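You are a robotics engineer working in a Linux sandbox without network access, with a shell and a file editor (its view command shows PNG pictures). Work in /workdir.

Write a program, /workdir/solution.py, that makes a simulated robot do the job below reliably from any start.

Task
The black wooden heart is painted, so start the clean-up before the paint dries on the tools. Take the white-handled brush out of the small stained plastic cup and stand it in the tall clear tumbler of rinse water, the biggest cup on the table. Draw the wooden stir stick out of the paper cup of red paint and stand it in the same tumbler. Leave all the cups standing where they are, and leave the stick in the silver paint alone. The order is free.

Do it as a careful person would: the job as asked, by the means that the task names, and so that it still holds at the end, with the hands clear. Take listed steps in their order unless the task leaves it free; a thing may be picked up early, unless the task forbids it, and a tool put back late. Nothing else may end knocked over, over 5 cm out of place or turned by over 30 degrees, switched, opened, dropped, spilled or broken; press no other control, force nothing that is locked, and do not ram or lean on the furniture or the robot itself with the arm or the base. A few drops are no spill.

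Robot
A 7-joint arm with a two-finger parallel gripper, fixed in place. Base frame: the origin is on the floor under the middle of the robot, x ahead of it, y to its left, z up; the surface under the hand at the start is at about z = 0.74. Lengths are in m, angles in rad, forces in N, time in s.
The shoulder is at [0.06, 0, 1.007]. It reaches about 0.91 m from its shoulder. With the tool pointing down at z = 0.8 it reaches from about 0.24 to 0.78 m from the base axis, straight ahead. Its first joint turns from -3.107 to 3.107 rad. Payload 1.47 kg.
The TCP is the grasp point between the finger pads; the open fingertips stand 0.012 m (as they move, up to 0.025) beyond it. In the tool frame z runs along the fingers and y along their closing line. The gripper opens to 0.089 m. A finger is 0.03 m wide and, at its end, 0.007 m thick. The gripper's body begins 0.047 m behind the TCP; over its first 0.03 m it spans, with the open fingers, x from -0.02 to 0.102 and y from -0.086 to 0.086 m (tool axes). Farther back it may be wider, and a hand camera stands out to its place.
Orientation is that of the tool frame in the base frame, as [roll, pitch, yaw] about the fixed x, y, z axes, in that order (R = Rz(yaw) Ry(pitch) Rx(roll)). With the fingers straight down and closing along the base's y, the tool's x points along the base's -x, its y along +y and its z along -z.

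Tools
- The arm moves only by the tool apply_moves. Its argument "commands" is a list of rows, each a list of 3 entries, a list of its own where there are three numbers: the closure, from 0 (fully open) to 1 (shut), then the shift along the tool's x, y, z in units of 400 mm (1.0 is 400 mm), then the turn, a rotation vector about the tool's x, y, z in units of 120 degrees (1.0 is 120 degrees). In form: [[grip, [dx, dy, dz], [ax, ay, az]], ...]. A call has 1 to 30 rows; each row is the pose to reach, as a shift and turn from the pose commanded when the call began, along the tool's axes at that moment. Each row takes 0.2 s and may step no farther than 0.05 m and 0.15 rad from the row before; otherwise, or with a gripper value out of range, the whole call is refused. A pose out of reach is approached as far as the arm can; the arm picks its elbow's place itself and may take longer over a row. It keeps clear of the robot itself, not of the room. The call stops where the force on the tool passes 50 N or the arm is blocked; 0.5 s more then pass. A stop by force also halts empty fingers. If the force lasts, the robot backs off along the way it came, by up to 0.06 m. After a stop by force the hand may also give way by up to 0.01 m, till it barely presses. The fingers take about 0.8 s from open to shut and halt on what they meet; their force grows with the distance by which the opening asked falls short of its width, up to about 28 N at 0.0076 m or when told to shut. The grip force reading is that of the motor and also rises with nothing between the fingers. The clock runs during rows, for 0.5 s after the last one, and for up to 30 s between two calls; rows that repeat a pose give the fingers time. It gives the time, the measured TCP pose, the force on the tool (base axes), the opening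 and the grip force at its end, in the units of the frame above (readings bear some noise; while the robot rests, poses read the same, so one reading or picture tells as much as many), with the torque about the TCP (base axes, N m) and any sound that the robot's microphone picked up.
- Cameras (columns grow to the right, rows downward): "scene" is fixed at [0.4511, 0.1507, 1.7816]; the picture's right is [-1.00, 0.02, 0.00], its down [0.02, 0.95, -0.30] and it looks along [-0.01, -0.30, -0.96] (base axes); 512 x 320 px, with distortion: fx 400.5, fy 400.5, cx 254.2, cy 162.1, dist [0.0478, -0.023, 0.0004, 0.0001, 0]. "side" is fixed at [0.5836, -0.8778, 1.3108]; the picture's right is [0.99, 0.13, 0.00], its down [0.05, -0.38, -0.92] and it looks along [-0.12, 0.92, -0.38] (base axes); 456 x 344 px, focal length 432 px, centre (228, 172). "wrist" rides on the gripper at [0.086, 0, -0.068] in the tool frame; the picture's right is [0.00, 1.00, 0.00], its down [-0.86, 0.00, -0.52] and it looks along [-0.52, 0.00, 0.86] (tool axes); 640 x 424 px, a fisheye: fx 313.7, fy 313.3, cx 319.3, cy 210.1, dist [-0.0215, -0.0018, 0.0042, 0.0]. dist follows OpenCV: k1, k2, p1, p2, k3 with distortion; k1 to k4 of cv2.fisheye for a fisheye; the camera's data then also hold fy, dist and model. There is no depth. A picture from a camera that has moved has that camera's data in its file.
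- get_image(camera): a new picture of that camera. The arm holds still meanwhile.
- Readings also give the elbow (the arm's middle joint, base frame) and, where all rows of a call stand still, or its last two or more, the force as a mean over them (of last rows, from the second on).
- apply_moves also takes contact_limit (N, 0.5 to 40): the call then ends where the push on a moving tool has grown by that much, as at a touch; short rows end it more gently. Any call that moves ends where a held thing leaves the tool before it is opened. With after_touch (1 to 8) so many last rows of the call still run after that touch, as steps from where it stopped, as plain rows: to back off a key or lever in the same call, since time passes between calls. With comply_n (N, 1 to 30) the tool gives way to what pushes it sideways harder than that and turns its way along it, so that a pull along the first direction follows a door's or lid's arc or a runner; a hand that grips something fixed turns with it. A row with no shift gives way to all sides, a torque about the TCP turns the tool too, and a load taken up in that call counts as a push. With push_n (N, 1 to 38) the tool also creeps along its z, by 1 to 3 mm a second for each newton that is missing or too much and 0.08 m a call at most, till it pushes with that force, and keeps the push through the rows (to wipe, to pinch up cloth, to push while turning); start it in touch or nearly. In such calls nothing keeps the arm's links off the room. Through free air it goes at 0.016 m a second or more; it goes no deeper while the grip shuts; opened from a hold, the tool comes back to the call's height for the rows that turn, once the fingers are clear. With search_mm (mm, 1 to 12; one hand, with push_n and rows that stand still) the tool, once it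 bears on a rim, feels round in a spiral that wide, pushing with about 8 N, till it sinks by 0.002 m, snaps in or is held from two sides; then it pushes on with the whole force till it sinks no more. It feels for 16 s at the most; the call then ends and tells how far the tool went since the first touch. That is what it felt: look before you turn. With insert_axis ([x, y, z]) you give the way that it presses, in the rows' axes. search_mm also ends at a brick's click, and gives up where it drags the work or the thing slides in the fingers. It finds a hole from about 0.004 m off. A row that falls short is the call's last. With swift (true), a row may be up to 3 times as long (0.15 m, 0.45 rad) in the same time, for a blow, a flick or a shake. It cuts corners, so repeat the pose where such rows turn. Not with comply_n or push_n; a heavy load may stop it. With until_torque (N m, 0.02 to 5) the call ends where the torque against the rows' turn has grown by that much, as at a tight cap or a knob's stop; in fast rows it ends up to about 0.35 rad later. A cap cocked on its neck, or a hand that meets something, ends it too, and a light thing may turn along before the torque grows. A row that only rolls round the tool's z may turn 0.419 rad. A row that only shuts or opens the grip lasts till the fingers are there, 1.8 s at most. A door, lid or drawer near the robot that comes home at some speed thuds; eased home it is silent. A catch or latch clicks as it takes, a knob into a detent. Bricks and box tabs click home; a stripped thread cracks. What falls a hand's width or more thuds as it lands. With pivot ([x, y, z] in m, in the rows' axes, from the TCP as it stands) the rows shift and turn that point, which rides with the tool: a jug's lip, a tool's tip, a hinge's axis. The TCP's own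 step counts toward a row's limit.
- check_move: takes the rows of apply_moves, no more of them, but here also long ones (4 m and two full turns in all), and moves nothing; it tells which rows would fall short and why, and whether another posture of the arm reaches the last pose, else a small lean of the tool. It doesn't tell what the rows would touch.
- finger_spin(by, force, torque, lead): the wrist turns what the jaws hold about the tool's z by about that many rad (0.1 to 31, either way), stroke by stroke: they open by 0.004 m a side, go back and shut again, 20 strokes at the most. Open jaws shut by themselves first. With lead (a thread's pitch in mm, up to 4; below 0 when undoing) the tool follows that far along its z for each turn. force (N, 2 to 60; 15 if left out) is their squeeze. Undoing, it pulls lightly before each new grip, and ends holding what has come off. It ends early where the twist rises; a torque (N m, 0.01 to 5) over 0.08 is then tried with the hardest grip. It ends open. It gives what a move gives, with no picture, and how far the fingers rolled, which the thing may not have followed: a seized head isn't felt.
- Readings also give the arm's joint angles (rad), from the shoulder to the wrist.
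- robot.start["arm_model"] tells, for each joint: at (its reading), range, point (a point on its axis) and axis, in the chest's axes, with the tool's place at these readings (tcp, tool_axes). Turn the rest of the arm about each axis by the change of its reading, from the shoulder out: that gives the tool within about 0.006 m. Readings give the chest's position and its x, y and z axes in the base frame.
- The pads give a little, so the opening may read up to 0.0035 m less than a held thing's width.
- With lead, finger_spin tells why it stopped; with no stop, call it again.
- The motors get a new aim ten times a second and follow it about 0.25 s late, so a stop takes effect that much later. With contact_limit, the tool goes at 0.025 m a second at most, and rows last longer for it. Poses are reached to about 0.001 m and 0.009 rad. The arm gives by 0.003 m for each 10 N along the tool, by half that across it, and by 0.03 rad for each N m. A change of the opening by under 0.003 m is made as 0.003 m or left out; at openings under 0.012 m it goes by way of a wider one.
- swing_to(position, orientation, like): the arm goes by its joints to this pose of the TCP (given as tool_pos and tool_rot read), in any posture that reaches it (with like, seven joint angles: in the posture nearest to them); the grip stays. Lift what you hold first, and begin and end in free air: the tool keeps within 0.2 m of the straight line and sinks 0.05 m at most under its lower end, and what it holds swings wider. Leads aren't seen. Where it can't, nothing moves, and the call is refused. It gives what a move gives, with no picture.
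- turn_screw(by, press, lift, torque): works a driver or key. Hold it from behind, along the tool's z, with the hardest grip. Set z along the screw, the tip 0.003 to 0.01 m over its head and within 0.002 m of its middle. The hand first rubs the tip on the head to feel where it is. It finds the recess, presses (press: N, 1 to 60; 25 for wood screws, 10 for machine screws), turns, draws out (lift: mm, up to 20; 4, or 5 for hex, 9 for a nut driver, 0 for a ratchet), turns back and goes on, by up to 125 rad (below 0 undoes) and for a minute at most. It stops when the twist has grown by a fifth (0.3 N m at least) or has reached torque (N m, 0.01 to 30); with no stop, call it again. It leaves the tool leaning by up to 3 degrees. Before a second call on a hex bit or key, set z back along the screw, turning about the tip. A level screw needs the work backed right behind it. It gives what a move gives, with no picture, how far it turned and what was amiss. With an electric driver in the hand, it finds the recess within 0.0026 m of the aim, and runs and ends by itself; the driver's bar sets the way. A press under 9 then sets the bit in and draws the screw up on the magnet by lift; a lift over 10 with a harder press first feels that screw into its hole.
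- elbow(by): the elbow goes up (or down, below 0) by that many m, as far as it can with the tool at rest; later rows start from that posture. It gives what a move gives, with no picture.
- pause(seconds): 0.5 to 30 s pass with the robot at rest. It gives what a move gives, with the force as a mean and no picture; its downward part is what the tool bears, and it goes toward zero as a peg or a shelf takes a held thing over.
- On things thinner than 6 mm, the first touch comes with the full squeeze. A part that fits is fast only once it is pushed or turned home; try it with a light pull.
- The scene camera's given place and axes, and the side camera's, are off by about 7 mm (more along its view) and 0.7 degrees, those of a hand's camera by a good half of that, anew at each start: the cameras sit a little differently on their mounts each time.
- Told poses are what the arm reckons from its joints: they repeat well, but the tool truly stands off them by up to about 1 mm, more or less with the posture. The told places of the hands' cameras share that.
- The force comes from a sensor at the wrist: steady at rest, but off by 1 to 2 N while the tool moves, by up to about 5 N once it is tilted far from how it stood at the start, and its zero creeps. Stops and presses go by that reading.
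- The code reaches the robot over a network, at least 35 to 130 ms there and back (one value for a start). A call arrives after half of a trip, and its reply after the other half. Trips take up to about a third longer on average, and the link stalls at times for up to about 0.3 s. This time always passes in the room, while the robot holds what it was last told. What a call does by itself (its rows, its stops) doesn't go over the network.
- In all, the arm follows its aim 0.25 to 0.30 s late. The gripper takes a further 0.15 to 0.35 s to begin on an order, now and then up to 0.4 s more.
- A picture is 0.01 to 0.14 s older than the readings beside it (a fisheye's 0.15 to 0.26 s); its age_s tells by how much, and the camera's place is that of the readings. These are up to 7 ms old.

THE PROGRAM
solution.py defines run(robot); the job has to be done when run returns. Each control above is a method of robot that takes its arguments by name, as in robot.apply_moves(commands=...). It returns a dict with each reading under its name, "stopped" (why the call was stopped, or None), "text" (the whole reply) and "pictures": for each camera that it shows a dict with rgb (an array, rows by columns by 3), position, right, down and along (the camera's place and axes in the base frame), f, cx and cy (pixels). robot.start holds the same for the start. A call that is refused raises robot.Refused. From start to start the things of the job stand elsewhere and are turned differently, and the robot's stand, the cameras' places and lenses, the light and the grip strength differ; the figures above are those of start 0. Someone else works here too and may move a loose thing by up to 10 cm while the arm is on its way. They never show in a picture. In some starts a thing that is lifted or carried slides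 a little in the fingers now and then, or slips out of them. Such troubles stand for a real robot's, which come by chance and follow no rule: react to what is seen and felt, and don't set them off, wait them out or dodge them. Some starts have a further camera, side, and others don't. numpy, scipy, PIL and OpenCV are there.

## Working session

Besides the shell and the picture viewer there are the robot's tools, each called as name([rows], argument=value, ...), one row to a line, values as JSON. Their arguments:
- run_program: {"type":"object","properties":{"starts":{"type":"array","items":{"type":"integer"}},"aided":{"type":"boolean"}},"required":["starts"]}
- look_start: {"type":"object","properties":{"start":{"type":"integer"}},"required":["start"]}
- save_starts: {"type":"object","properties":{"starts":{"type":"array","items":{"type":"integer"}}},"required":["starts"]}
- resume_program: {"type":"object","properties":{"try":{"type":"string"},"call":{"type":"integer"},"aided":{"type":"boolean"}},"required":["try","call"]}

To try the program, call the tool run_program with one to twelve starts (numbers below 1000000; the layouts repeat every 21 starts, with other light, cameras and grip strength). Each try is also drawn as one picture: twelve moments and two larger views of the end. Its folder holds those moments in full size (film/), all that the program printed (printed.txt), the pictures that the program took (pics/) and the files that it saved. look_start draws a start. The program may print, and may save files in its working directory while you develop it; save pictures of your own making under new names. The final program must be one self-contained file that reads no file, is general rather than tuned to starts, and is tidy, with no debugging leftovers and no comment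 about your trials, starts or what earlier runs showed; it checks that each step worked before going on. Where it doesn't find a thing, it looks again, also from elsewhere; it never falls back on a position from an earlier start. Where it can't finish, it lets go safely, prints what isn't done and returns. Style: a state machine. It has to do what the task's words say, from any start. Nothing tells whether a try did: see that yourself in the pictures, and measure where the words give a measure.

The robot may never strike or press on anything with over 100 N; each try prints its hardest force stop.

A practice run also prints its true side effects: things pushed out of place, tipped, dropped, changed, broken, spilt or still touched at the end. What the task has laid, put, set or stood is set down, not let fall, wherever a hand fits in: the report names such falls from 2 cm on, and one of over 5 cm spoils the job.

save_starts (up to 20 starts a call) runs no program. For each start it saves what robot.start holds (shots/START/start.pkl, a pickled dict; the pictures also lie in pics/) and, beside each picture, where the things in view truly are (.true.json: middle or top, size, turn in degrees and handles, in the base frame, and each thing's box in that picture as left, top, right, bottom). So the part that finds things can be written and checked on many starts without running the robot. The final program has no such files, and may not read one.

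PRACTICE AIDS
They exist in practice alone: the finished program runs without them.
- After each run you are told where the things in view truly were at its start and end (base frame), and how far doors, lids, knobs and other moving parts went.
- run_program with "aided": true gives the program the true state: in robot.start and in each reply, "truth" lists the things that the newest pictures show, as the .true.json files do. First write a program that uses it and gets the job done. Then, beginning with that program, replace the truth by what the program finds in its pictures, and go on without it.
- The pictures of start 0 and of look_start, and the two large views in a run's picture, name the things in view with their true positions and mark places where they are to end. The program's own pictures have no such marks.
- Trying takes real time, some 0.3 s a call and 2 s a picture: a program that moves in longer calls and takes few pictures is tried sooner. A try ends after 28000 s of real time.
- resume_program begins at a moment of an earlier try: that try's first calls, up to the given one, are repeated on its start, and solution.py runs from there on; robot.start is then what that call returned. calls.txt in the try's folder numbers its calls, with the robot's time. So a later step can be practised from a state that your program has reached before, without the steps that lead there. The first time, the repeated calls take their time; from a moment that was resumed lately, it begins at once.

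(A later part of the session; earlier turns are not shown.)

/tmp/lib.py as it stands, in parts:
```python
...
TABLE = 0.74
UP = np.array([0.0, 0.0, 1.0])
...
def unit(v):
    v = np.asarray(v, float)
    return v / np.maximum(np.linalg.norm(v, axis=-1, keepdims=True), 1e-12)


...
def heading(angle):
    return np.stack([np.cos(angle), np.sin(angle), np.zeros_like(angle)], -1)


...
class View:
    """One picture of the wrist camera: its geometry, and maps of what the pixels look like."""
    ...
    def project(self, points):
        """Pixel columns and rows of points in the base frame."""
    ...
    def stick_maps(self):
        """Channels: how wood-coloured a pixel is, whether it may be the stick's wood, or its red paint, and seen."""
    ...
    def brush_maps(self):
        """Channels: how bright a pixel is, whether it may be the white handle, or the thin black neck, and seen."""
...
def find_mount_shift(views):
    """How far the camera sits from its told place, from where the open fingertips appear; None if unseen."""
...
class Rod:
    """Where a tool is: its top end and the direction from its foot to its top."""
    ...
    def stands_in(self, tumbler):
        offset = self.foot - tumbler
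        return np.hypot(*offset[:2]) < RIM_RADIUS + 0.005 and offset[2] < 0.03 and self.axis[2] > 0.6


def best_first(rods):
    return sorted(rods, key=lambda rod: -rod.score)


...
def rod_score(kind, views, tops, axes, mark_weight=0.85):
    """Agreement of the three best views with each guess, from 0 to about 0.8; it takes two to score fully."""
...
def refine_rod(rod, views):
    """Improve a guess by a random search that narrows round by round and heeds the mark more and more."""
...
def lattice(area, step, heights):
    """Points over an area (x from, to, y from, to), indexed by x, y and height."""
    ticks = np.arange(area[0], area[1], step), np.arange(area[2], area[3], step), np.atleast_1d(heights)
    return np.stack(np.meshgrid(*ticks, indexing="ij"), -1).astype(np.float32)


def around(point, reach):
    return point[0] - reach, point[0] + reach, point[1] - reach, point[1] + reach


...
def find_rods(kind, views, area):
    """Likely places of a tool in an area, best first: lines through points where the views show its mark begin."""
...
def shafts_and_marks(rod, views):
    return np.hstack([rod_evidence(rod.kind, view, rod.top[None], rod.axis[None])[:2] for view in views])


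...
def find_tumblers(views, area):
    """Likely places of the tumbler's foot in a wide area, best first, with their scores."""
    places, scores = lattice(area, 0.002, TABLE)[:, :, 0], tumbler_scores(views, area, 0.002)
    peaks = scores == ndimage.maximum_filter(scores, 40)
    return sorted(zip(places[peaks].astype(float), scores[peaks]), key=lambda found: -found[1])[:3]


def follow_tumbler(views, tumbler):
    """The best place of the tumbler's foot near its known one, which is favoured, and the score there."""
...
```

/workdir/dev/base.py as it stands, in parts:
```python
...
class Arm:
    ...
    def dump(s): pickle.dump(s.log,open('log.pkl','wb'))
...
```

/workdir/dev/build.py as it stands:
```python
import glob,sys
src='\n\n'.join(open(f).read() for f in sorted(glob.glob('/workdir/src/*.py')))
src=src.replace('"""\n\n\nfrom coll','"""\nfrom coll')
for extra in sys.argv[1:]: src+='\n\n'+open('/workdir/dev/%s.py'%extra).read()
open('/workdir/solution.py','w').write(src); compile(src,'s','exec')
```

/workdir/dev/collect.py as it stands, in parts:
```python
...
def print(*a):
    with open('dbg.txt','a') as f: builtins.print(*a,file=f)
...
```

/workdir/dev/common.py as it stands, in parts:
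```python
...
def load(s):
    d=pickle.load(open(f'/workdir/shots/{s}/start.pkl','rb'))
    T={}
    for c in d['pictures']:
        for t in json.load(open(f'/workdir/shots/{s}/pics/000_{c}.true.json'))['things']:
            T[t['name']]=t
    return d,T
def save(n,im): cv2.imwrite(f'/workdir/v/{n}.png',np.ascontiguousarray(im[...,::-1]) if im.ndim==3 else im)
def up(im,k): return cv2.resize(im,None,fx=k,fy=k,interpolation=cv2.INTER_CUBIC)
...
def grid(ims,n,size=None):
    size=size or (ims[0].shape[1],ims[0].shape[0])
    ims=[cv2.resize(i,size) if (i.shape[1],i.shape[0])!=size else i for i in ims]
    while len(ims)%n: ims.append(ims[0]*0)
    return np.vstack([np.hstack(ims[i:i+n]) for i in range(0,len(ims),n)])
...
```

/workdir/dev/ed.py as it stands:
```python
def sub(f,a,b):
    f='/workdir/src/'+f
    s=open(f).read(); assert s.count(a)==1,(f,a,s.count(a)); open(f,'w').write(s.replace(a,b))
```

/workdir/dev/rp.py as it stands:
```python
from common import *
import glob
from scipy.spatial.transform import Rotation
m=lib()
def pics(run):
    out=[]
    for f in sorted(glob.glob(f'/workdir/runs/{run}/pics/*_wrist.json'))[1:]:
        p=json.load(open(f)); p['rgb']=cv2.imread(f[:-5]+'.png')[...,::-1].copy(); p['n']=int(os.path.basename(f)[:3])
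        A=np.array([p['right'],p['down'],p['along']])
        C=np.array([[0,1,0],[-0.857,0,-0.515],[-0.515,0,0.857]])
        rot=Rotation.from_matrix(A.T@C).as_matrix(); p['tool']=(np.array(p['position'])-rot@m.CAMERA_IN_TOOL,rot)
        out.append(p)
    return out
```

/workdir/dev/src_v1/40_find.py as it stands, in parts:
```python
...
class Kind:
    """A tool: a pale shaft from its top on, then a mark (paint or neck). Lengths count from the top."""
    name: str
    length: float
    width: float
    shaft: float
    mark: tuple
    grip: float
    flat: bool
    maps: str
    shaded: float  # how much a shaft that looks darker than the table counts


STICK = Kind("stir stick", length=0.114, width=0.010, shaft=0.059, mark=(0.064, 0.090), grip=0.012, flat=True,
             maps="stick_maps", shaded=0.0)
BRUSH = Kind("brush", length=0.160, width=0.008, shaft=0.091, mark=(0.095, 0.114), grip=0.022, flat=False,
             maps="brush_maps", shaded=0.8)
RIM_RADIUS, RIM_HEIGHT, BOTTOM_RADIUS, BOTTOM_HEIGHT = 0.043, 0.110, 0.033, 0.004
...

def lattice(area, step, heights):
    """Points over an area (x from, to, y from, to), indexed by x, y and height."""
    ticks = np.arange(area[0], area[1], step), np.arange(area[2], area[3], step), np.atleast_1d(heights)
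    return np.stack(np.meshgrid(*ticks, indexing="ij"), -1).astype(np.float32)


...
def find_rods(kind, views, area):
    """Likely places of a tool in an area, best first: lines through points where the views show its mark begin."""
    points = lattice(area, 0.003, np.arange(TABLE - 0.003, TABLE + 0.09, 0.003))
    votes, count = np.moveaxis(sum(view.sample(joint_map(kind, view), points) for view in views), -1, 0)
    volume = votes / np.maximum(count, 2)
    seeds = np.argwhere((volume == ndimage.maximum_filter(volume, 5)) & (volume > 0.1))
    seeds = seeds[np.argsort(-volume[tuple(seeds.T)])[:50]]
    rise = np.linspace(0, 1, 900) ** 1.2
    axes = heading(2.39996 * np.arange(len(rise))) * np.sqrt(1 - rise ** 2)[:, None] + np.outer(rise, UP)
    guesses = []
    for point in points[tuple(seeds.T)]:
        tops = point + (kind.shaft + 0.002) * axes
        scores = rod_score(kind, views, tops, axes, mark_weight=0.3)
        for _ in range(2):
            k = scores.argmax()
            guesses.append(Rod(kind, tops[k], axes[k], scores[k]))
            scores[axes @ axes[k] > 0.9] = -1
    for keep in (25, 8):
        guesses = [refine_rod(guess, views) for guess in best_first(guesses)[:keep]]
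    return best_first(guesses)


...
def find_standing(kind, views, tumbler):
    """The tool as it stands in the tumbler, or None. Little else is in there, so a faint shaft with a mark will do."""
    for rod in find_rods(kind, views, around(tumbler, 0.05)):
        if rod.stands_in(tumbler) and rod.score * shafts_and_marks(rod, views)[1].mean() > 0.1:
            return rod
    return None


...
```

View /workdir/v/f1.png

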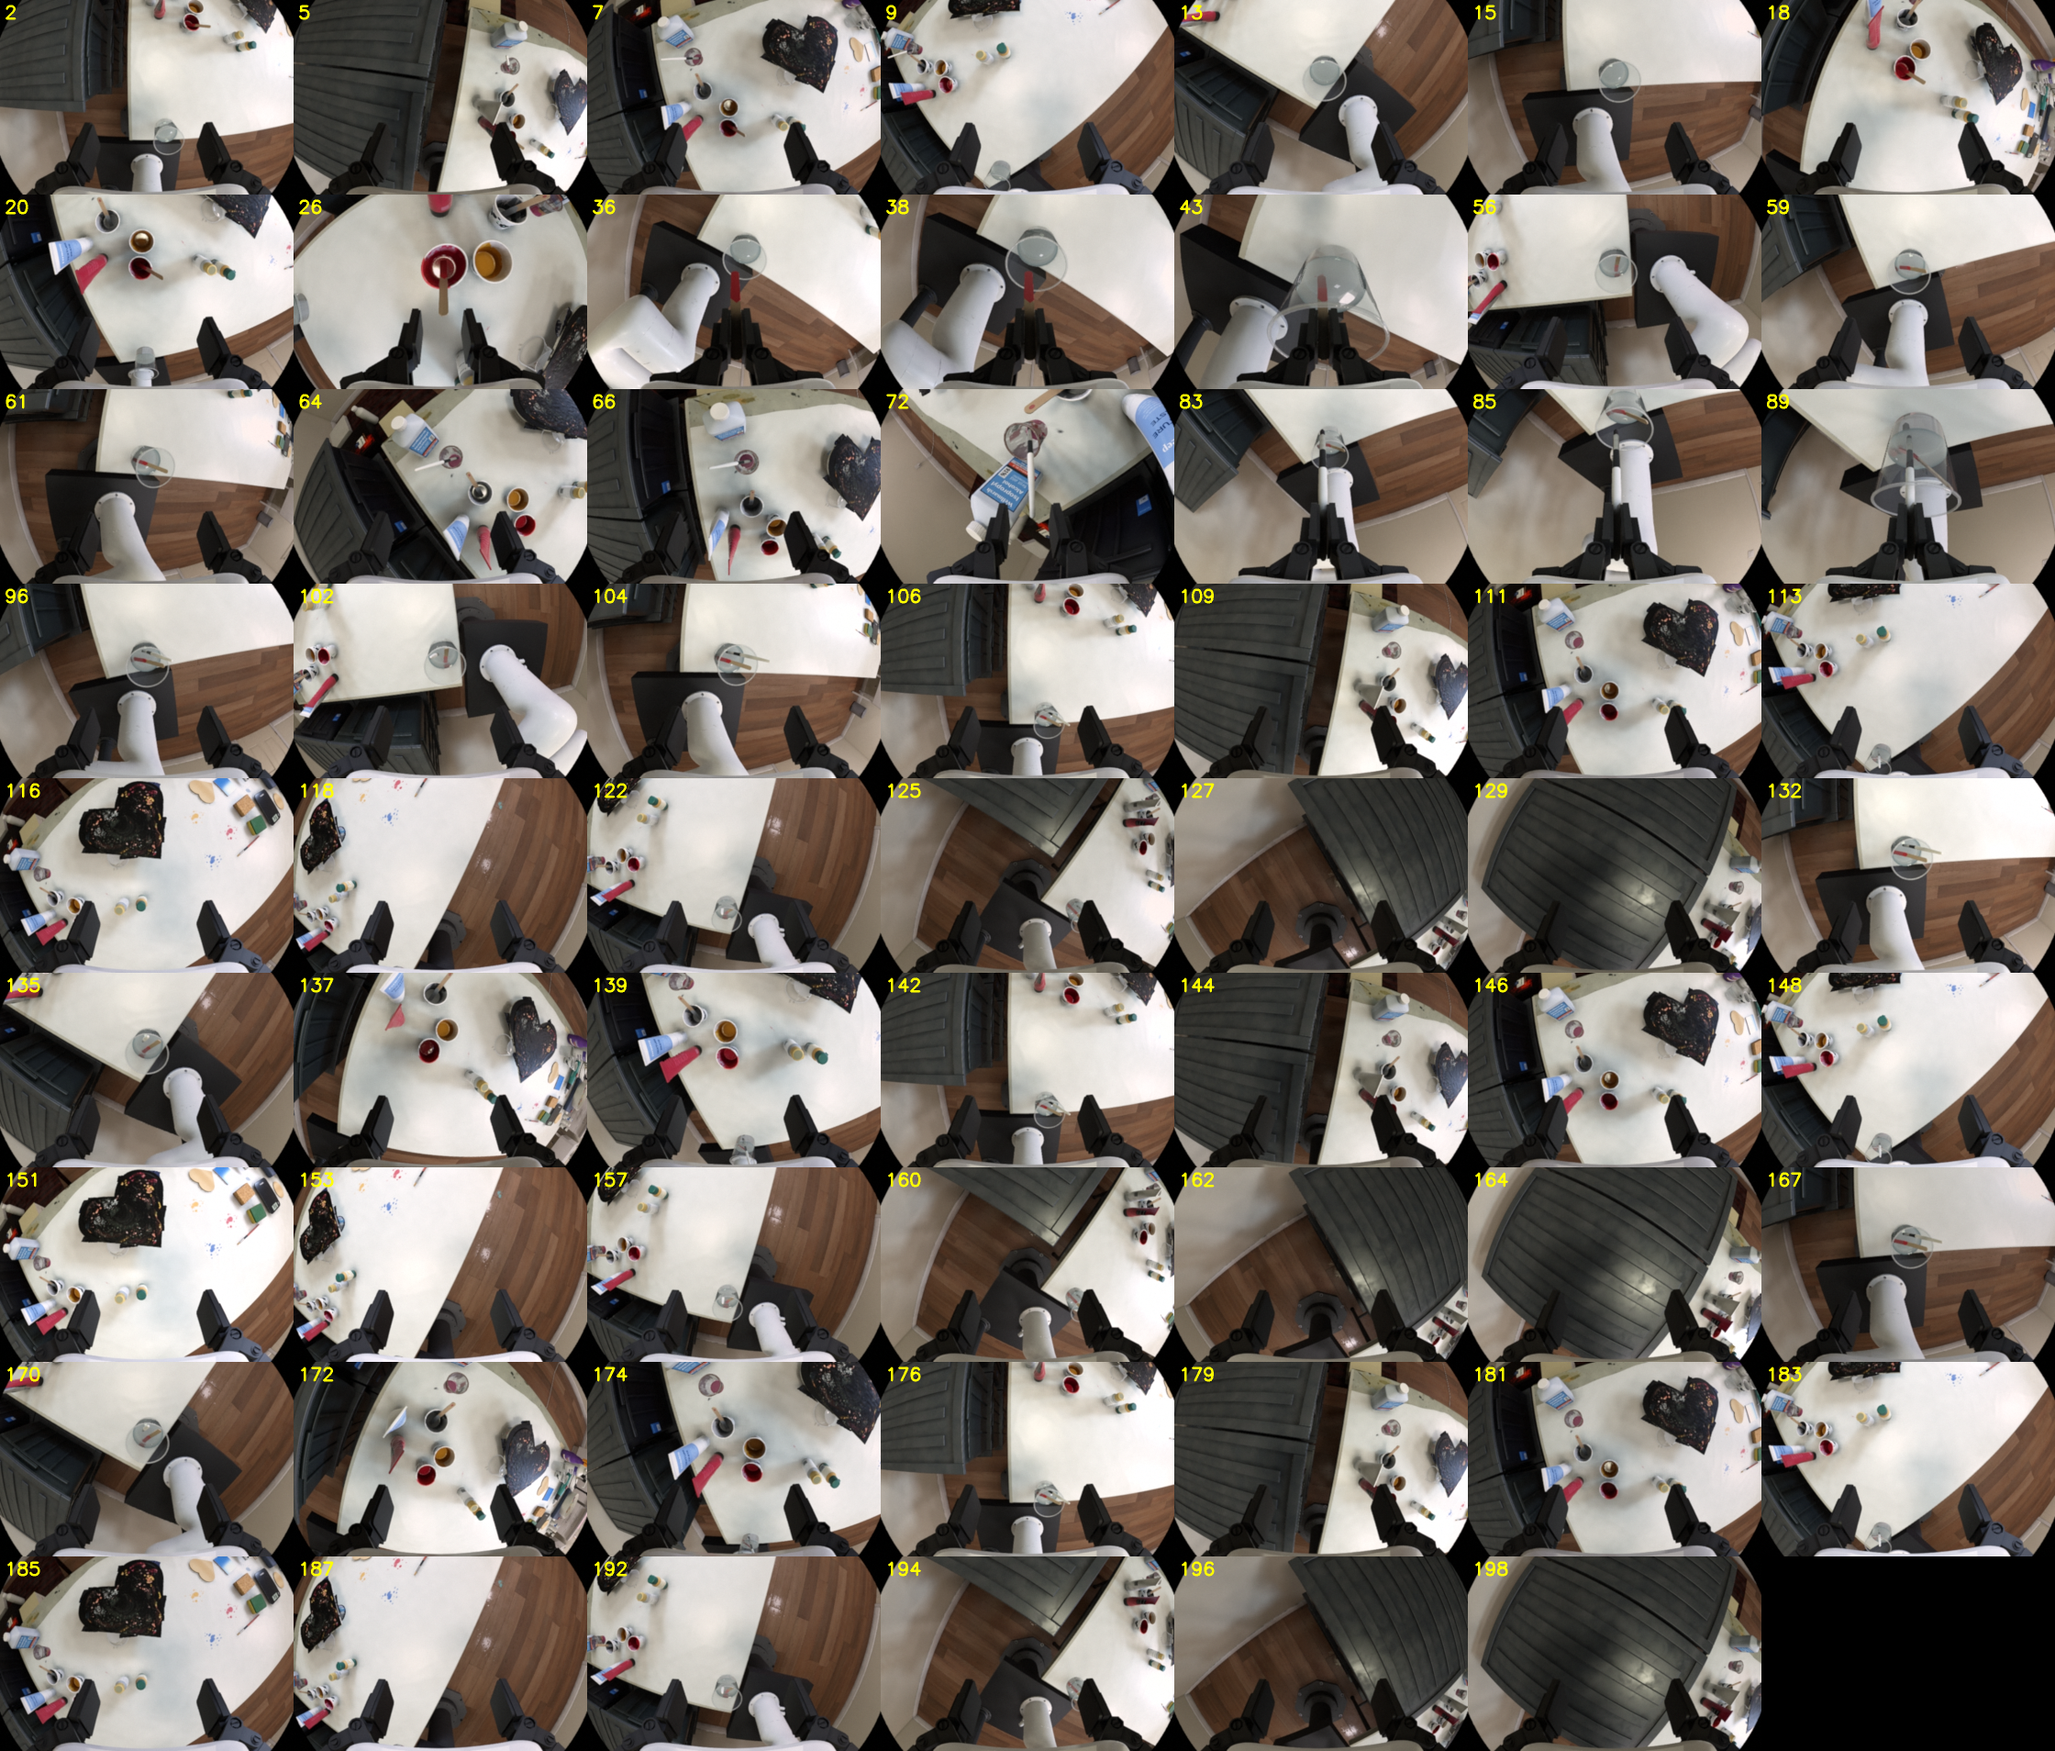

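View /workdir/runs/024_start130/film.png

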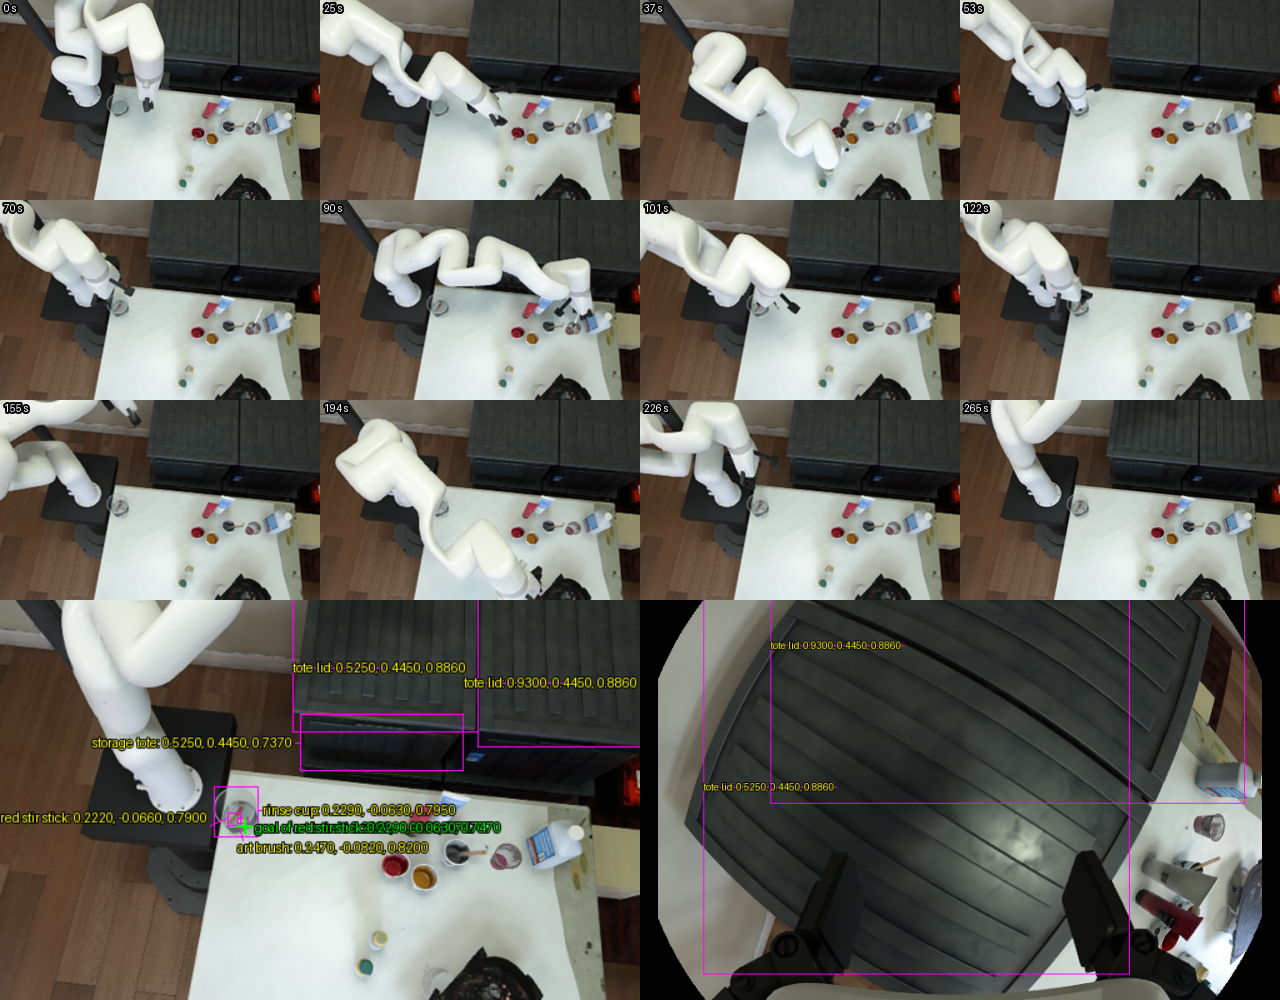

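```bash
cd /workdir/dev && cat > t17.py <<'EOF'
from rp import *
P={p['n']:p for p in pics('024_start130')}
V=lambda n,o=0.0889,s=np.zeros(3): m.View(P[n],*P[n]['tool'],o,s)
sh=m.find_mount_shift([V(n) for n in (2,5,7,9)]); print('mount',sh)
T=np.array([0.229,-0.063,0.74])
for ns in [(56,59,61),(96,102,104),(132,135),(167,170)]:
    vs=[V(n,s=sh) for n in ns]
    print(ns,m.follow_tumbler(vs,T))
    if ns[0]>90:
        R=m.find_rods(m.BRUSH,vs,m.around(T,0.05))
        for r in R[:4]: print('  ',round(r.score,2),r.middle,r.axis,r.stands_in(T),m.shafts_and_marks(r,vs).round(2).tolist())
ims=[]
ax=m.unit([0.018+0.025,-0.019-0.024,0.11])
for n in (96,102,104):
    v=V(n,s=sh); c,r=[int(x) for x in v.project(T+[0,0,0.06])]
    ims+=[up(P[n]['rgb'][r-70:r+70,c-80:c+80],3)]
for n in (96,102,104):
    v=V(n,s=sh); c,r=[int(x) for x in v.project(T+[0,0,0.06])]
    ims+=[up((v.brush_maps[r-70:r+70,c-80:c+80,[1,2,3]]*(255,255,80)).astype(np.uint8),3)]
save('f2',grid(ims,3))
EOF
python3 t17.py
```

```text
mount [ 0.0006 -0.0018  0.0001]
(56, 59, 61) (array([ 0.23 , -0.063,  0.74 ]), np.float32(0.6882662))
(96, 102, 104) (array([ 0.23 , -0.063,  0.74 ]), np.float32(0.6494179))
   0.41 [ 0.2468 -0.0812  0.814 ] [ 0.0838 -0.3151  0.9454] True [[0.31, 0.71, 0.44], [0.93, 0.0, 1.0]]
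   0.41 [ 0.2467 -0.0812  0.814 ] [ 0.0862 -0.3144  0.9454] True [[0.31, 0.71, 0.44], [0.92, 0.0, 1.0]]
   0.23 [ 0.267  -0.0622  0.8116] [ 0.0845 -0.2589  0.9622] True [[0.62, 0.12, 0.07], [0.99, 0.0, 0.65]]
   0.22 [ 0.2209 -0.1005  0.8083] [ 0.2765 -0.1784  0.9443] True [[0.44, 0.46, 0.05], [0.0, 0.83, 0.48]]
(132, 135) (array([ 0.231, -0.064,  0.74 ]), np.float32(0.67105925))
   0.32 [ 0.2424 -0.1012  0.8218] [0.1895 0.0082 0.9819] True [[0.5, 0.51], [0.23, 0.93]]
   0.26 [ 0.2487 -0.0805  0.8261] [ 0.0626 -0.4113  0.9094] True [[0.34, 0.56], [0.99, 0.02]]
   0.26 [ 0.2487 -0.0806  0.8261] [ 0.0613 -0.4113  0.9094] True [[0.33, 0.56], [0.99, 0.03]]
   0.23 [ 0.2041 -0.0937  0.8272] [ 0.3126 -0.3543  0.8813] False [[0.03, 0.6], [0.44, 0.91]]
(167, 170) (array([ 0.231, -0.063,  0.74 ]), np.float32(0.6748102))
   0.31 [ 0.2423 -0.1012  0.8245] [ 0.1873 -0.005   0.9823] True [[0.54, 0.43], [0.25, 0.92]]
   0.29 [ 0.2439 -0.1009  0.8291] [0.1808 0.0177 0.9834] True [[0.55, 0.42], [0.25, 0.83]]
   0.26 [ 0.248  -0.0803  0.8226] [ 0.0633 -0.4066  0.9114] True [[0.37, 0.53], [0.99, 0.06]]
   0.23 [ 0.2038 -0.0931  0.8264] [ 0.3129 -0.3579  0.8798] False [[0.03, 0.59], [0.45, 0.91]]
```

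View /workdir/v/f2.png

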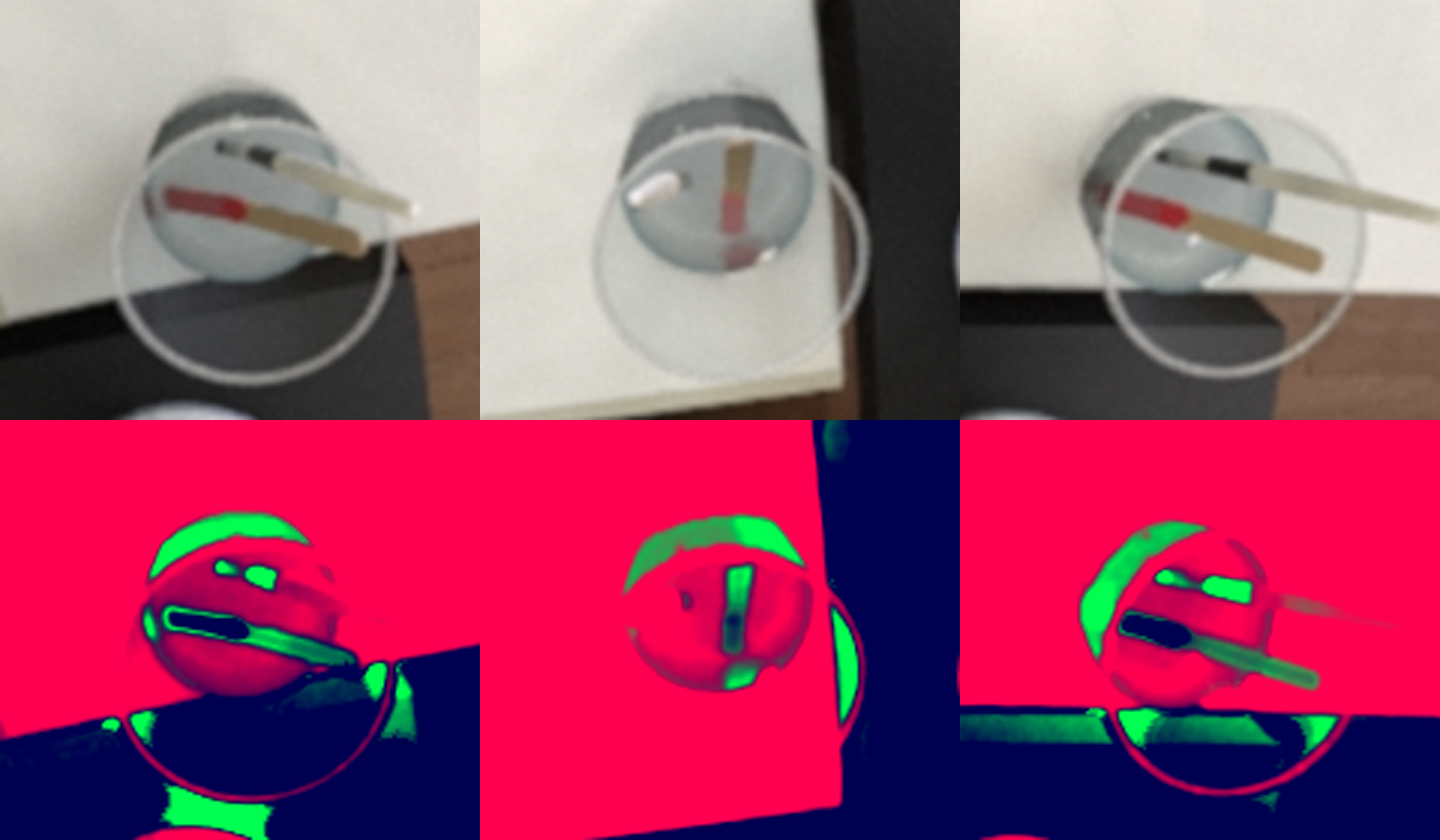

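```bash
cd /workdir/dev && cat > t18.py <<'EOF'
from rp import *
P={p['n']:p for p in pics('024_start130')}
V=lambda n,o=0.0889,s=np.zeros(3): m.View(P[n],*P[n]['tool'],o,s)
sh=m.find_mount_shift([V(n) for n in (2,5,7,9)])
vs=[V(n,s=sh) for n in (96,102,104)]
for dx in (0,1,2):
  for dy in (-1,0,1):
    T=np.array([0.229+dx/1000,-0.063+dy/1000,0.74])
    R=m.find_rods(m.BRUSH,vs,m.around(T,0.05))
    print(dx,dy,[(round(float(r.score),2),round(float(r.score*m.shafts_and_marks(r,vs)[1].mean()),2),int(r.stands_in(T)),int(1000*np.linalg.norm(r.middle-[0.247,-0.082,0.82]))) for r in R])
EOF
python3 t18.py
```

```text
0 -1 [(0.4, 0.26, 1, 6), (0.22, 0.1, 1, 23), (0.22, 0.07, 0, 25), (0.21, 0.09, 1, 23), (0.19, 0.09, 0, 95), (0.18, 0.08, 0, 55), (0.18, 0.04, 1, 14), (0.17, 0.05, 0, 36)]
0 0 [(0.41, 0.26, 1, 6), (0.41, 0.26, 1, 6), (0.23, 0.13, 1, 29), (0.22, 0.1, 1, 34), (0.21, 0.07, 0, 28), (0.19, 0.1, 0, 92), (0.18, 0.08, 0, 55), (0.18, 0.06, 0, 30)]
0 1 [(0.23, 0.13, 1, 29), (0.22, 0.1, 1, 23), (0.22, 0.1, 1, 33), (0.2, 0.06, 0, 26), (0.19, 0.09, 0, 94), (0.19, 0.09, 0, 56), (0.17, 0.05, 0, 31), (0.17, 0.04, 0, 14)]
1 -1 [(0.22, 0.1, 1, 23), (0.22, 0.07, 1, 20), (0.21, 0.08, 1, 22), (0.21, 0.07, 0, 28), (0.19, 0.09, 0, 94), (0.17, 0.05, 0, 37), (0.17, 0.04, 0, 12), (0.15, 0.03, 1, 31)]
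1 0 [(0.22, 0.09, 1, 24), (0.22, 0.07, 1, 20), (0.2, 0.08, 0, 29), (0.19, 0.09, 0, 95), (0.19, 0.07, 1, 22), (0.19, 0.09, 0, 56), (0.18, 0.1, 0, 50), (0.17, 0.04, 0, 12)]
1 1 [(0.23, 0.13, 1, 29), (0.22, 0.1, 1, 23), (0.22, 0.1, 1, 33), (0.2, 0.05, 0, 24), (0.19, 0.09, 0, 94), (0.19, 0.07, 1, 22), (0.17, 0.06, 0, 36), (0.17, 0.05, 0, 38)]
2 -1 [(0.23, 0.12, 1, 29), (0.22, 0.1, 1, 24), (0.22, 0.1, 1, 33), (0.22, 0.07, 1, 20), (0.2, 0.1, 0, 92), (0.19, 0.09, 0, 94), (0.19, 0.08, 0, 54), (0.16, 0.05, 0, 40)]
2 0 [(0.23, 0.1, 1, 23), (0.22, 0.1, 1, 34), (0.22, 0.07, 0, 25), (0.19, 0.09, 0, 95), (0.18, 0.08, 0, 55), (0.17, 0.05, 0, 24), (0.16, 0.07, 0, 85), (0.16, 0.05, 0, 36)]
2 1 [(0.23, 0.09, 0, 32), (0.22, 0.07, 1, 20), (0.21, 0.09, 1, 23), (0.21, 0.07, 0, 28), (0.2, 0.08, 0, 29), (0.19, 0.09, 0, 95), (0.18, 0.1, 0, 50), (0.16, 0.05, 0, 36)]
```

```bash
cd /workdir/dev && cat > mkconf.py <<'EOF'
from rp import *
from multiprocessing import Pool
def one(run):
    try: P=pics(run)
    except Exception: return None
    if len(P)<15: return None
    sh=m.find_mount_shift([m.View(p,*p['tool'],0.0889) for p in P[:4]])
    if sh is None: return None
    G=[];cur=[]
    for p in P+[None]:
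        if p and 1.112<p['position'][2]<1.124 and p['tool'][0][2]<1.06 and not (cur==[] and prev['tool'][0][2]>0.95 and prev['position'][2]<1.2): cur.append(p)
        elif cur: G.append(cur);cur=[]
        prev=p
    G=[g for g in G if len(g)>=2]
    if len(G)!=3 or len(G[1])<5 or len(G[2])<3: return (run,[len(g) for g in G])
    a,b=G[1][:3],G[2][:3]
    T=m.find_tumblers([m.View(p,*p['tool'],0.0889,sh) for p in a],m.WORKSPACE)[0][0]
    T,s=m.follow_tumbler([m.View(p,*p['tool'],0.0889,sh) for p in b],T)
    return dict(run=run,sh=sh,stick=a,both=b,T=T,s=s)
R=sorted(d for d in os.listdir('/workdir/runs') if d[:3] in('014','015','016','019','022','023','024') or d[:3]>'024')
with Pool(2) as p: O=p.map(one,R,1)
print([o for o in O if isinstance(o,tuple)])
O=[o for o in O if isinstance(o,dict)]
P={p['n']:p for p in pics('024_start130')}
O.append(dict(run='130',sh=np.array([0.0006,-0.0018,0.0001]),stick=[P[n] for n in(56,59,61)],both=[P[n] for n in(96,102,104)],T=np.array([0.23,-0.063,0.74]),s=0.65))
print(len(O),sorted(round(float(o['s']),2) for o in O)[:10])
pickle.dump(O,open('/tmp/conf.pkl','wb'))
EOF
time python3 mkconf.py
cat > t19.py <<'EOF'
from rp import *
from multiprocessing import Pool
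import time
O=pickle.load(open('/tmp/conf.pkl','rb'))
def prior(kind,views,tumbler):
    feet = m.lattice(m.around(tumbler, m.BOTTOM_RADIUS), 0.004, m.TABLE + m.BOTTOM_HEIGHT).reshape(-1, 1, 3)
    feet=feet[np.linalg.norm(feet[:,0,:2]-tumbler[:2],axis=1)<m.BOTTOM_RADIUS]
    rim = tumbler + m.RIM_HEIGHT * m.UP + (m.RIM_RADIUS - 0.002) * m.heading(np.arange(60) * np.pi / 30)
    axes = m.unit(rim - feet)
    tops=(feet+kind.length*axes).reshape(-1,3); axes=axes.reshape(-1,3)
    sc=m.rod_score(kind,views,tops,axes,0.6)
    g=[m.Rod(kind,tops[k],axes[k],sc[k]) for k in np.argsort(-sc)[:16]]
    for keep in (16,4): g=[m.refine_rod(x,views) for x in m.best_first(g)[:keep]]
    return m.best_first(g)
def val(R,vs,T):
    R=[r for r in R if r.stands_in(T)]
    if not R: return (0,0,np.zeros(3))
    q=[r.score*m.shafts_and_marks(r,vs)[1].mean() for r in R]
    return (round(float(R[0].score),2),round(float(max(q)),2),R[0].middle)
def one(o):
    out={}
    for name,kind,key in [('stick+',m.STICK,'stick'),('brush+',m.BRUSH,'both'),('brush-',m.BRUSH,'stick')]:
        vs=[m.View(p,*p['tool'],0.0889,o['sh']) for p in o[key]]
        t=time.time(); a=val(m.find_rods(kind,vs,m.around(o['T'],0.05)),vs,o['T']); t1=time.time(); b=val(prior(kind,vs,o['T']),vs,o['T'])
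        out[name]=(a,b,t1-t,time.time()-t1,o['run'])
    return out
with Pool(2) as p: A=p.map(one,O,1)
pickle.dump(A,open('/tmp/A.pkl','wb'))
for n in ('stick+','brush+','brush-'):
    print(n,'time',np.mean([a[n][2] for a in A]),np.mean([a[n][3] for a in A]))
    rev=n[-1]=='-'
    for i,l in enumerate(('old','prior')):
        print('  ',l,'score',sorted([a[n][i][0] for a in A],reverse=rev)[:14]); print('  ',l,'q    ',sorted([a[n][i][1] for a in A],reverse=rev)[:14])
    if not rev: print('   disagree',[(a[n][4],a[n][0][:2],a[n][1][:2]) for a in A if np.linalg.norm(a[n][0][2]-a[n][1][2])>0.01])
EOF
time python3 t19.py
```

```text
[('015_start72', [2, 3, 2]), ('015_start74', [2, 5, 3, 2]), ('015_start75', [2, 5, 3, 2, 4, 4, 4]), ('015_start76', [2, 3, 2, 2, 3, 2, 2, 2, 2, 3]), ('015_start77', [2, 5, 3, 2]), ('015_start78', [2, 3, 2, 4, 3, 2, 2, 3, 2, 2, 3]), ('015_start79', [2, 5, 3, 2]), ('016_start72', [2, 5, 3, 2, 2, 3]), ('016_start76', [2, 5, 3, 2]), ('016_start78', [2, 3, 2, 4, 3, 2, 2, 2, 2, 3]), ('016_start79', [2, 5, 3, 2, 2, 2, 2, 2]), ('023_start480019', [4, 5, 2, 2, 2, 2, 2, 2, 2]), ('024_start130', [4, 5, 3, 4, 4])]
58 [0.57, 0.61, 0.62, 0.63, 0.63, 0.65, 0.65, 0.65, 0.66, 0.66]
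stick+ time 0.9887304717096789 0.9953180633742233
   old score [0.24, 0.25, 0.25, 0.27, 0.28, 0.29, 0.29, 0.3, 0.31, 0.34, 0.35, 0.35, 0.35, 0.37]
   old q     [0.1, 0.12, 0.13, 0.13, 0.15, 0.15, 0.15, 0.17, 0.17, 0.2, 0.2, 0.24, 0.24, 0.24]
   prior score [0.24, 0.25, 0.25, 0.27, 0.28, 0.29, 0.29, 0.3, 0.31, 0.34, 0.35, 0.35, 0.35, 0.37]
   prior q     [0.1, 0.12, 0.13, 0.13, 0.15, 0.15, 0.15, 0.17, 0.17, 0.2, 0.2, 0.24, 0.24, 0.24]
   disagree []
brush+ time 1.8421730748538314 0.9945436099479938
   old score [0.22, 0.24, 0.25, 0.37, 0.38, 0.39, 0.4, 0.41, 0.41, 0.41, 0.43, 0.45, 0.48, 0.49]
   old q     [0.1, 0.1, 0.12, 0.19, 0.26, 0.27, 0.29, 0.3, 0.32, 0.33, 0.34, 0.35, 0.36, 0.36]
   prior score [0.3, 0.36, 0.37, 0.38, 0.39, 0.41, 0.41, 0.41, 0.42, 0.43, 0.43, 0.45, 0.48, 0.49]
   prior q     [0.19, 0.19, 0.22, 0.26, 0.29, 0.3, 0.3, 0.32, 0.33, 0.33, 0.35, 0.35, 0.37, 0.37]
   disagree [('019_start102', (0.24, 0.12), (0.3, 0.19)), ('022_start114', (0.25, 0.1), (0.36, 0.22)), ('130', (0.22, 0.1), (0.41, 0.26))]
brush- time 1.6692667336299503 0.9915909726044227
   old score [0.18, 0.17, 0.16, 0.16, 0.15, 0.15, 0.14, 0.14, 0.14, 0.14, 0.14, 0.13, 0.13, 0.13]
   old q     [0.08, 0.08, 0.07, 0.07, 0.07, 0.06, 0.06, 0.06, 0.06, 0.06, 0.06, 0.06, 0.06, 0.06]
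   prior score [0.18, 0.17, 0.17, 0.16, 0.16, 0.15, 0.15, 0.15, 0.15, 0.14, 0.14, 0.14, 0.14, 0.14]
   prior q     [0.08, 0.08, 0.08, 0.08, 0.07, 0.07, 0.07, 0.07, 0.07, 0.06, 0.06, 0.06, 0.06, 0.06]
real	0m51.485s
user	1m34.969s
sys	0m4.257s

real	3m39.388s
user	7m5.124s
sys	0m6.172s
```

```bash
cd /workdir/dev && cat > t20.py <<'EOF'
from rp import *
O={o['run']:o for o in pickle.load(open('/tmp/conf.pkl','rb'))}; A=pickle.load(open('/tmp/A.pkl','rb'))
ims=[]
for a in sorted(A,key=lambda a:a['stick+'][1][1])[:4]:
    o=O[a['stick+'][4]]; print(o['run'],a['stick+'][1])
    vs=[m.View(p,*p['tool'],0.0889,o['sh']) for p in o['stick']]
    r=m.find_rods(m.STICK,vs,m.around(o['T'],0.05))[0]; print(m.shafts_and_marks(r,vs).round(2).tolist(),r.axis)
    for v in vs:
        c,w=[int(x) for x in v.project(o['T']+[0,0,0.06])]
        ims+=[up(v.picture['rgb'][w-60:w+60,c-60:c+60],2.5),up((v.stick_maps[w-60:w+60,c-60:c+60,[2,1,0]]*(255,255,500)).clip(0,255).astype(np.uint8),2.5)]
save('f2',grid(ims,6))
# empty tumbler
for run,ns in [('024_start130',(13,15)),('023_start480019',(12,14)),('024_start139',None),('023_start250001',None),('022_start113',None)]:
    P=pics(run); sh=m.find_mount_shift([m.View(p,*p['tool'],0.0889) for p in P[:4]])
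    vs=[m.View(p,*p['tool'],0.0889,sh) for p in P[:6]]
    T=m.find_tumblers(vs,m.WORKSPACE)[0][0]
    print(run,[(round(float(r.score),2),round(float(r.score*m.shafts_and_marks(r,vs)[1].mean()),3)) for r in m.find_rods(m.STICK,vs,m.around(T,0.05))[:3]])
EOF
python3 t20.py
```

```text
014_start70 (0.24, 0.1, array([ 0.3744, -0.0708,  0.7896]))
[[0.64, 0.15, 0.35], [0.52, 0.13, 0.65]] [-0.4726 -0.3485  0.8094]
019_start103 (0.27, 0.12, array([ 0.4167, -0.538 ,  0.7888]))
[[0.68, 0.46, 0.15], [0.72, 0.41, 0.19]] [ 0.0722 -0.5934  0.8016]
023_start20121 (0.25, 0.13, array([ 0.3135, -0.1229,  0.7893]))
[[0.41, 0.08, 0.56], [0.74, 0.27, 0.57]] [-0.5952  0.0459  0.8023]
023_start31337 (0.25, 0.13, array([ 0.3794, -0.24  ,  0.7907]))
[[0.4, 0.56, 0.18], [0.88, 0.36, 0.26]] [-0.5711 -0.1534  0.8064]
024_start130 []
023_start480019 []
024_start139 []
023_start250001 []
022_start113 []
```

View /workdir/v/f2.png

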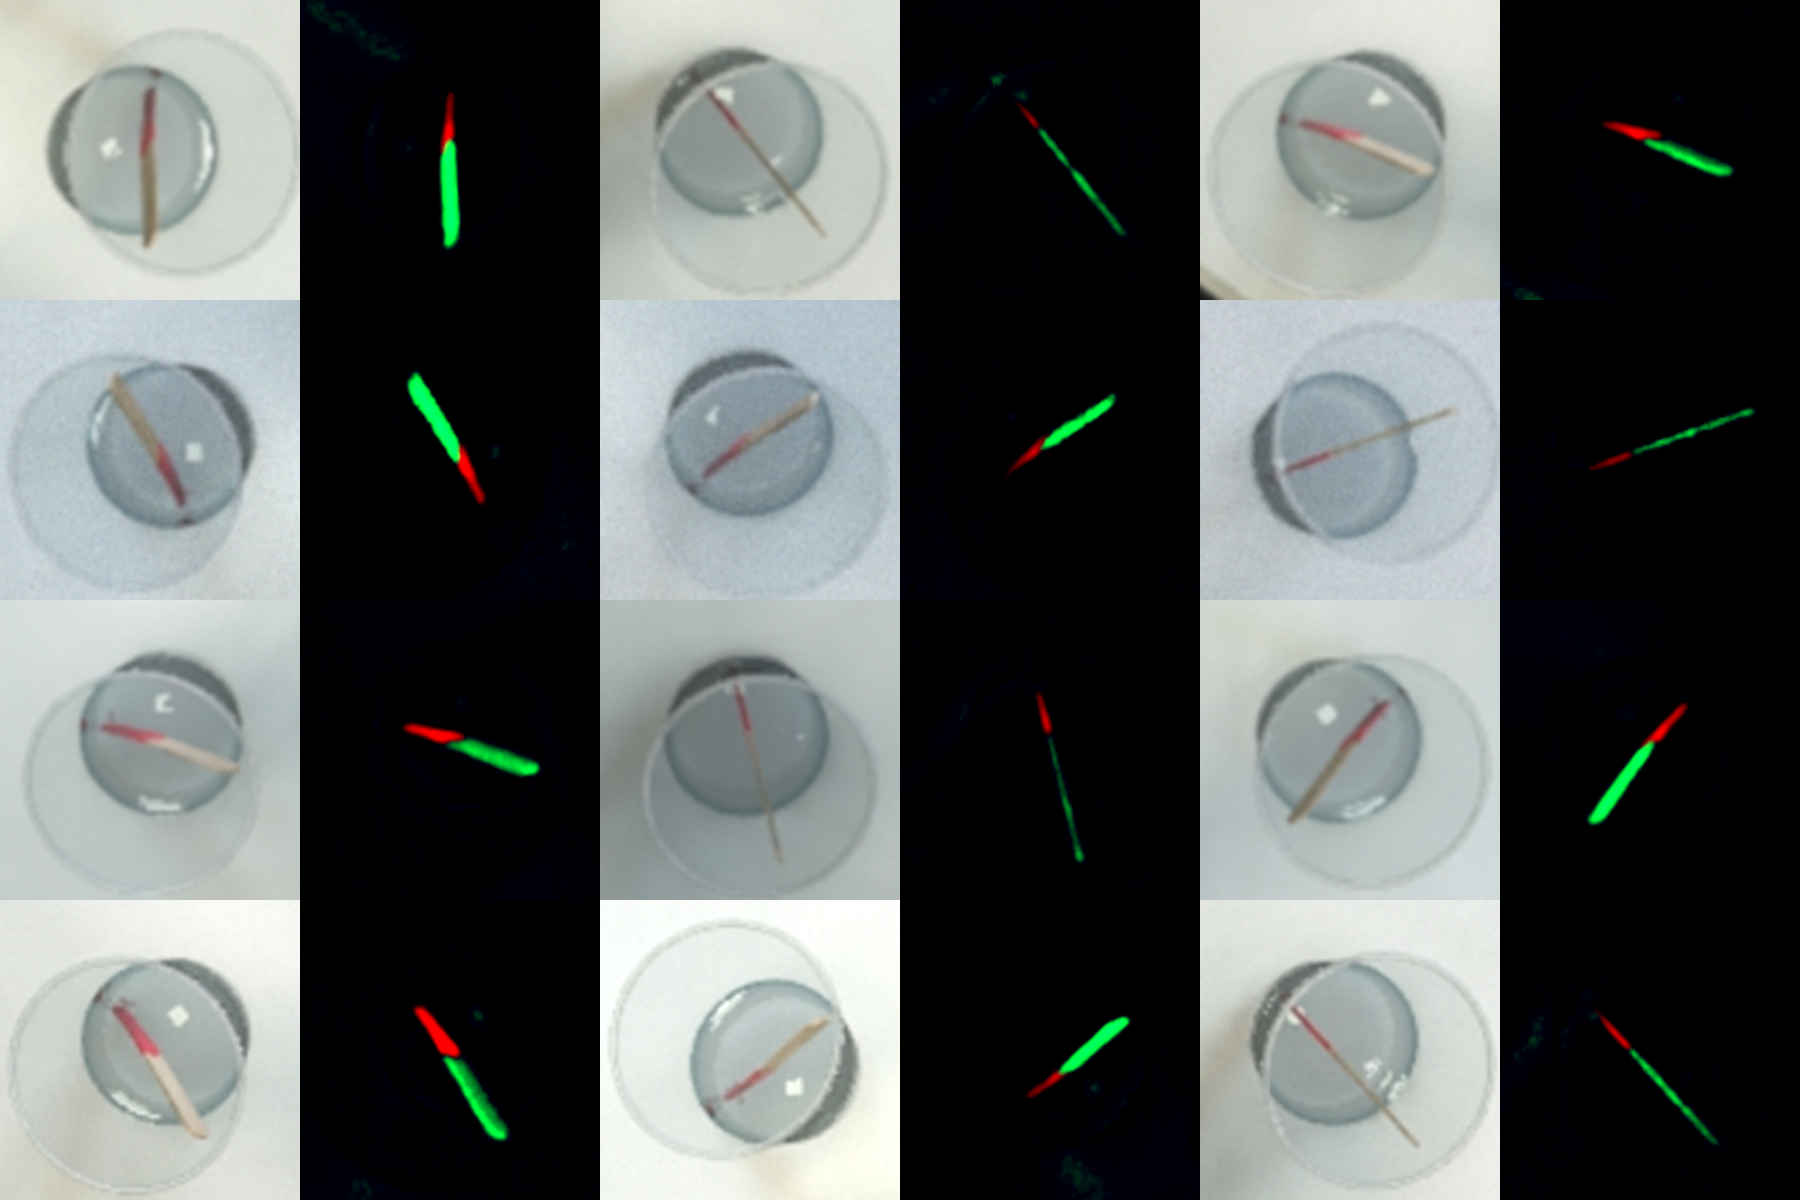

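```bash
cd /workdir/dev && python3 - <<'EOF'
from ed import sub
sub('40_find.py','''    shaded: float  # how much a shaft that looks darker than the table counts
''','''    shaded: float  # how much a shaft that looks darker than the table counts
    faintest: float  # the least evidence that counts inside the tumbler, where little else looks like the tool
''')
sub('40_find.py','maps="stick_maps", shaded=0.0)','maps="stick_maps", shaded=0.0, faintest=0.04)')
sub('40_find.py','maps="brush_maps", shaded=0.8)','maps="brush_maps", shaded=0.8, faintest=0.12)')
sub('40_find.py','''    for keep in (25, 8):
        guesses = [refine_rod(guess, views) for guess in best_first(guesses)[:keep]]
    return best_first(guesses)
''','''    return refine_best(guesses, views)
''')
sub('40_find.py','''def lattice(area, step, heights):''','''def refine_best(guesses, views):
    """The best few of many guesses, improved, best first."""
    for keep in (25, 8):
        guesses = [refine_rod(guess, views) for guess in best_first(guesses)[:keep]]
    return best_first(guesses)


def lattice(area, step, heights):''')
sub('40_find.py','''    """The tool as it stands in the tumbler, or None. Little else is in there, so a faint shaft with a mark will do."""
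    for rod in find_rods(kind, views, around(tumbler, 0.05)):
        if rod.stands_in(tumbler) and rod.score * shafts_and_marks(rod, views)[1].mean() > 0.1:
''','''    """The tool as it stands in the tumbler, or None; the search begins with lines from the bottom to the rim."""
    feet = lattice(around(tumbler, BOTTOM_RADIUS), 0.004, TABLE + BOTTOM_HEIGHT).reshape(-1, 3)
    feet = feet[np.linalg.norm(feet - tumbler, axis=1) < BOTTOM_RADIUS][:, None]
    axes = unit(tumbler + RIM_HEIGHT * UP + (RIM_RADIUS - 0.002) * heading(np.arange(60) * np.pi / 30) - feet)
    tops, axes = (feet + kind.length * axes).reshape(-1, 3), axes.reshape(-1, 3)
    scores = rod_score(kind, views, tops, axes, mark_weight=0.6)
    for rod in refine_best([Rod(kind, *guess) for guess in zip(tops, axes, scores)], views):
        if rod.stands_in(tumbler) and rod.score * shafts_and_marks(rod, views)[1].mean() > kind.faintest:
''')
EOF
cat > t21.py <<'EOF'
from rp import *
from multiprocessing import Pool
import dataclasses
O=pickle.load(open('/tmp/conf.pkl','rb'))
S,B=[dataclasses.replace(k,faintest=-1) for k in (m.STICK,m.BRUSH)]
def q(kind,vs,T):
    r=m.find_standing(kind,vs,T)
    return round(float(r.score*m.shafts_and_marks(r,vs)[1].mean()),3) if r else 0
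def one(o):
    V=lambda ps:[m.View(p,*p['tool'],0.0889,o['sh']) for p in ps]
    P=pics(o['run'] if o['run']!='130' else '024_start130')
    e=[p for p in P[:8] if p['position'][2]>1.11]
    e=sorted(e,key=lambda p:np.linalg.norm(np.array(p['position'])-o['T']))[:3]
    return q(S,V(o['stick']),o['T']),q(B,V(o['both']),o['T']),q(S,V(e),o['T']),q(B,V(o['stick']),o['T']),q(B,V(e),o['T'])
with Pool(2) as p: A=np.array(p.map(one,O,1))
for n,c in zip(('stick+','brush+'),A.T): print(n,np.sort(c)[:10])
for n,c in zip(('stick-','brush- (stick in)','brush- (empty)'),A.T[2:]): print(n,np.sort(c)[::-1][:10])
EOF
time python3 t21.py
```

```text
stick+ [0.103 0.118 0.125 0.13  0.146 0.148 0.149 0.164 0.166 0.197]
brush+ [0.191 0.193 0.217 0.262 0.264 0.288 0.294 0.296 0.324 0.328]
stick- [0.069 0.    0.    0.    0.    0.    0.    0.    0.    0.   ]
brush- (stick in) [0.082 0.078 0.078 0.077 0.077 0.069 0.065 0.065 0.065 0.063]
brush- (empty) [0.202 0.174 0.163 0.151 0.15  0.141 0.139 0.136 0.13  0.127]
real	3m49.051s
user	7m24.209s
sys	0m8.398s
```

```bash
cd /workdir && sed -i 's/faintest=0.04/faintest=0.05/; s/faintest=0.12/faintest=0.13/' src/40_find.py && python3 dev/build.py && awk 'length>119' solution.py; python3 -m pyflakes solution.py 2>&1 | head; cp solution.py dev/solution_v2.py; md5sum solution.py
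```

```text
python3.13: No module named pyflakes
7f654e54b954bc23ca38a5b9f6dc542b  solution.py
```

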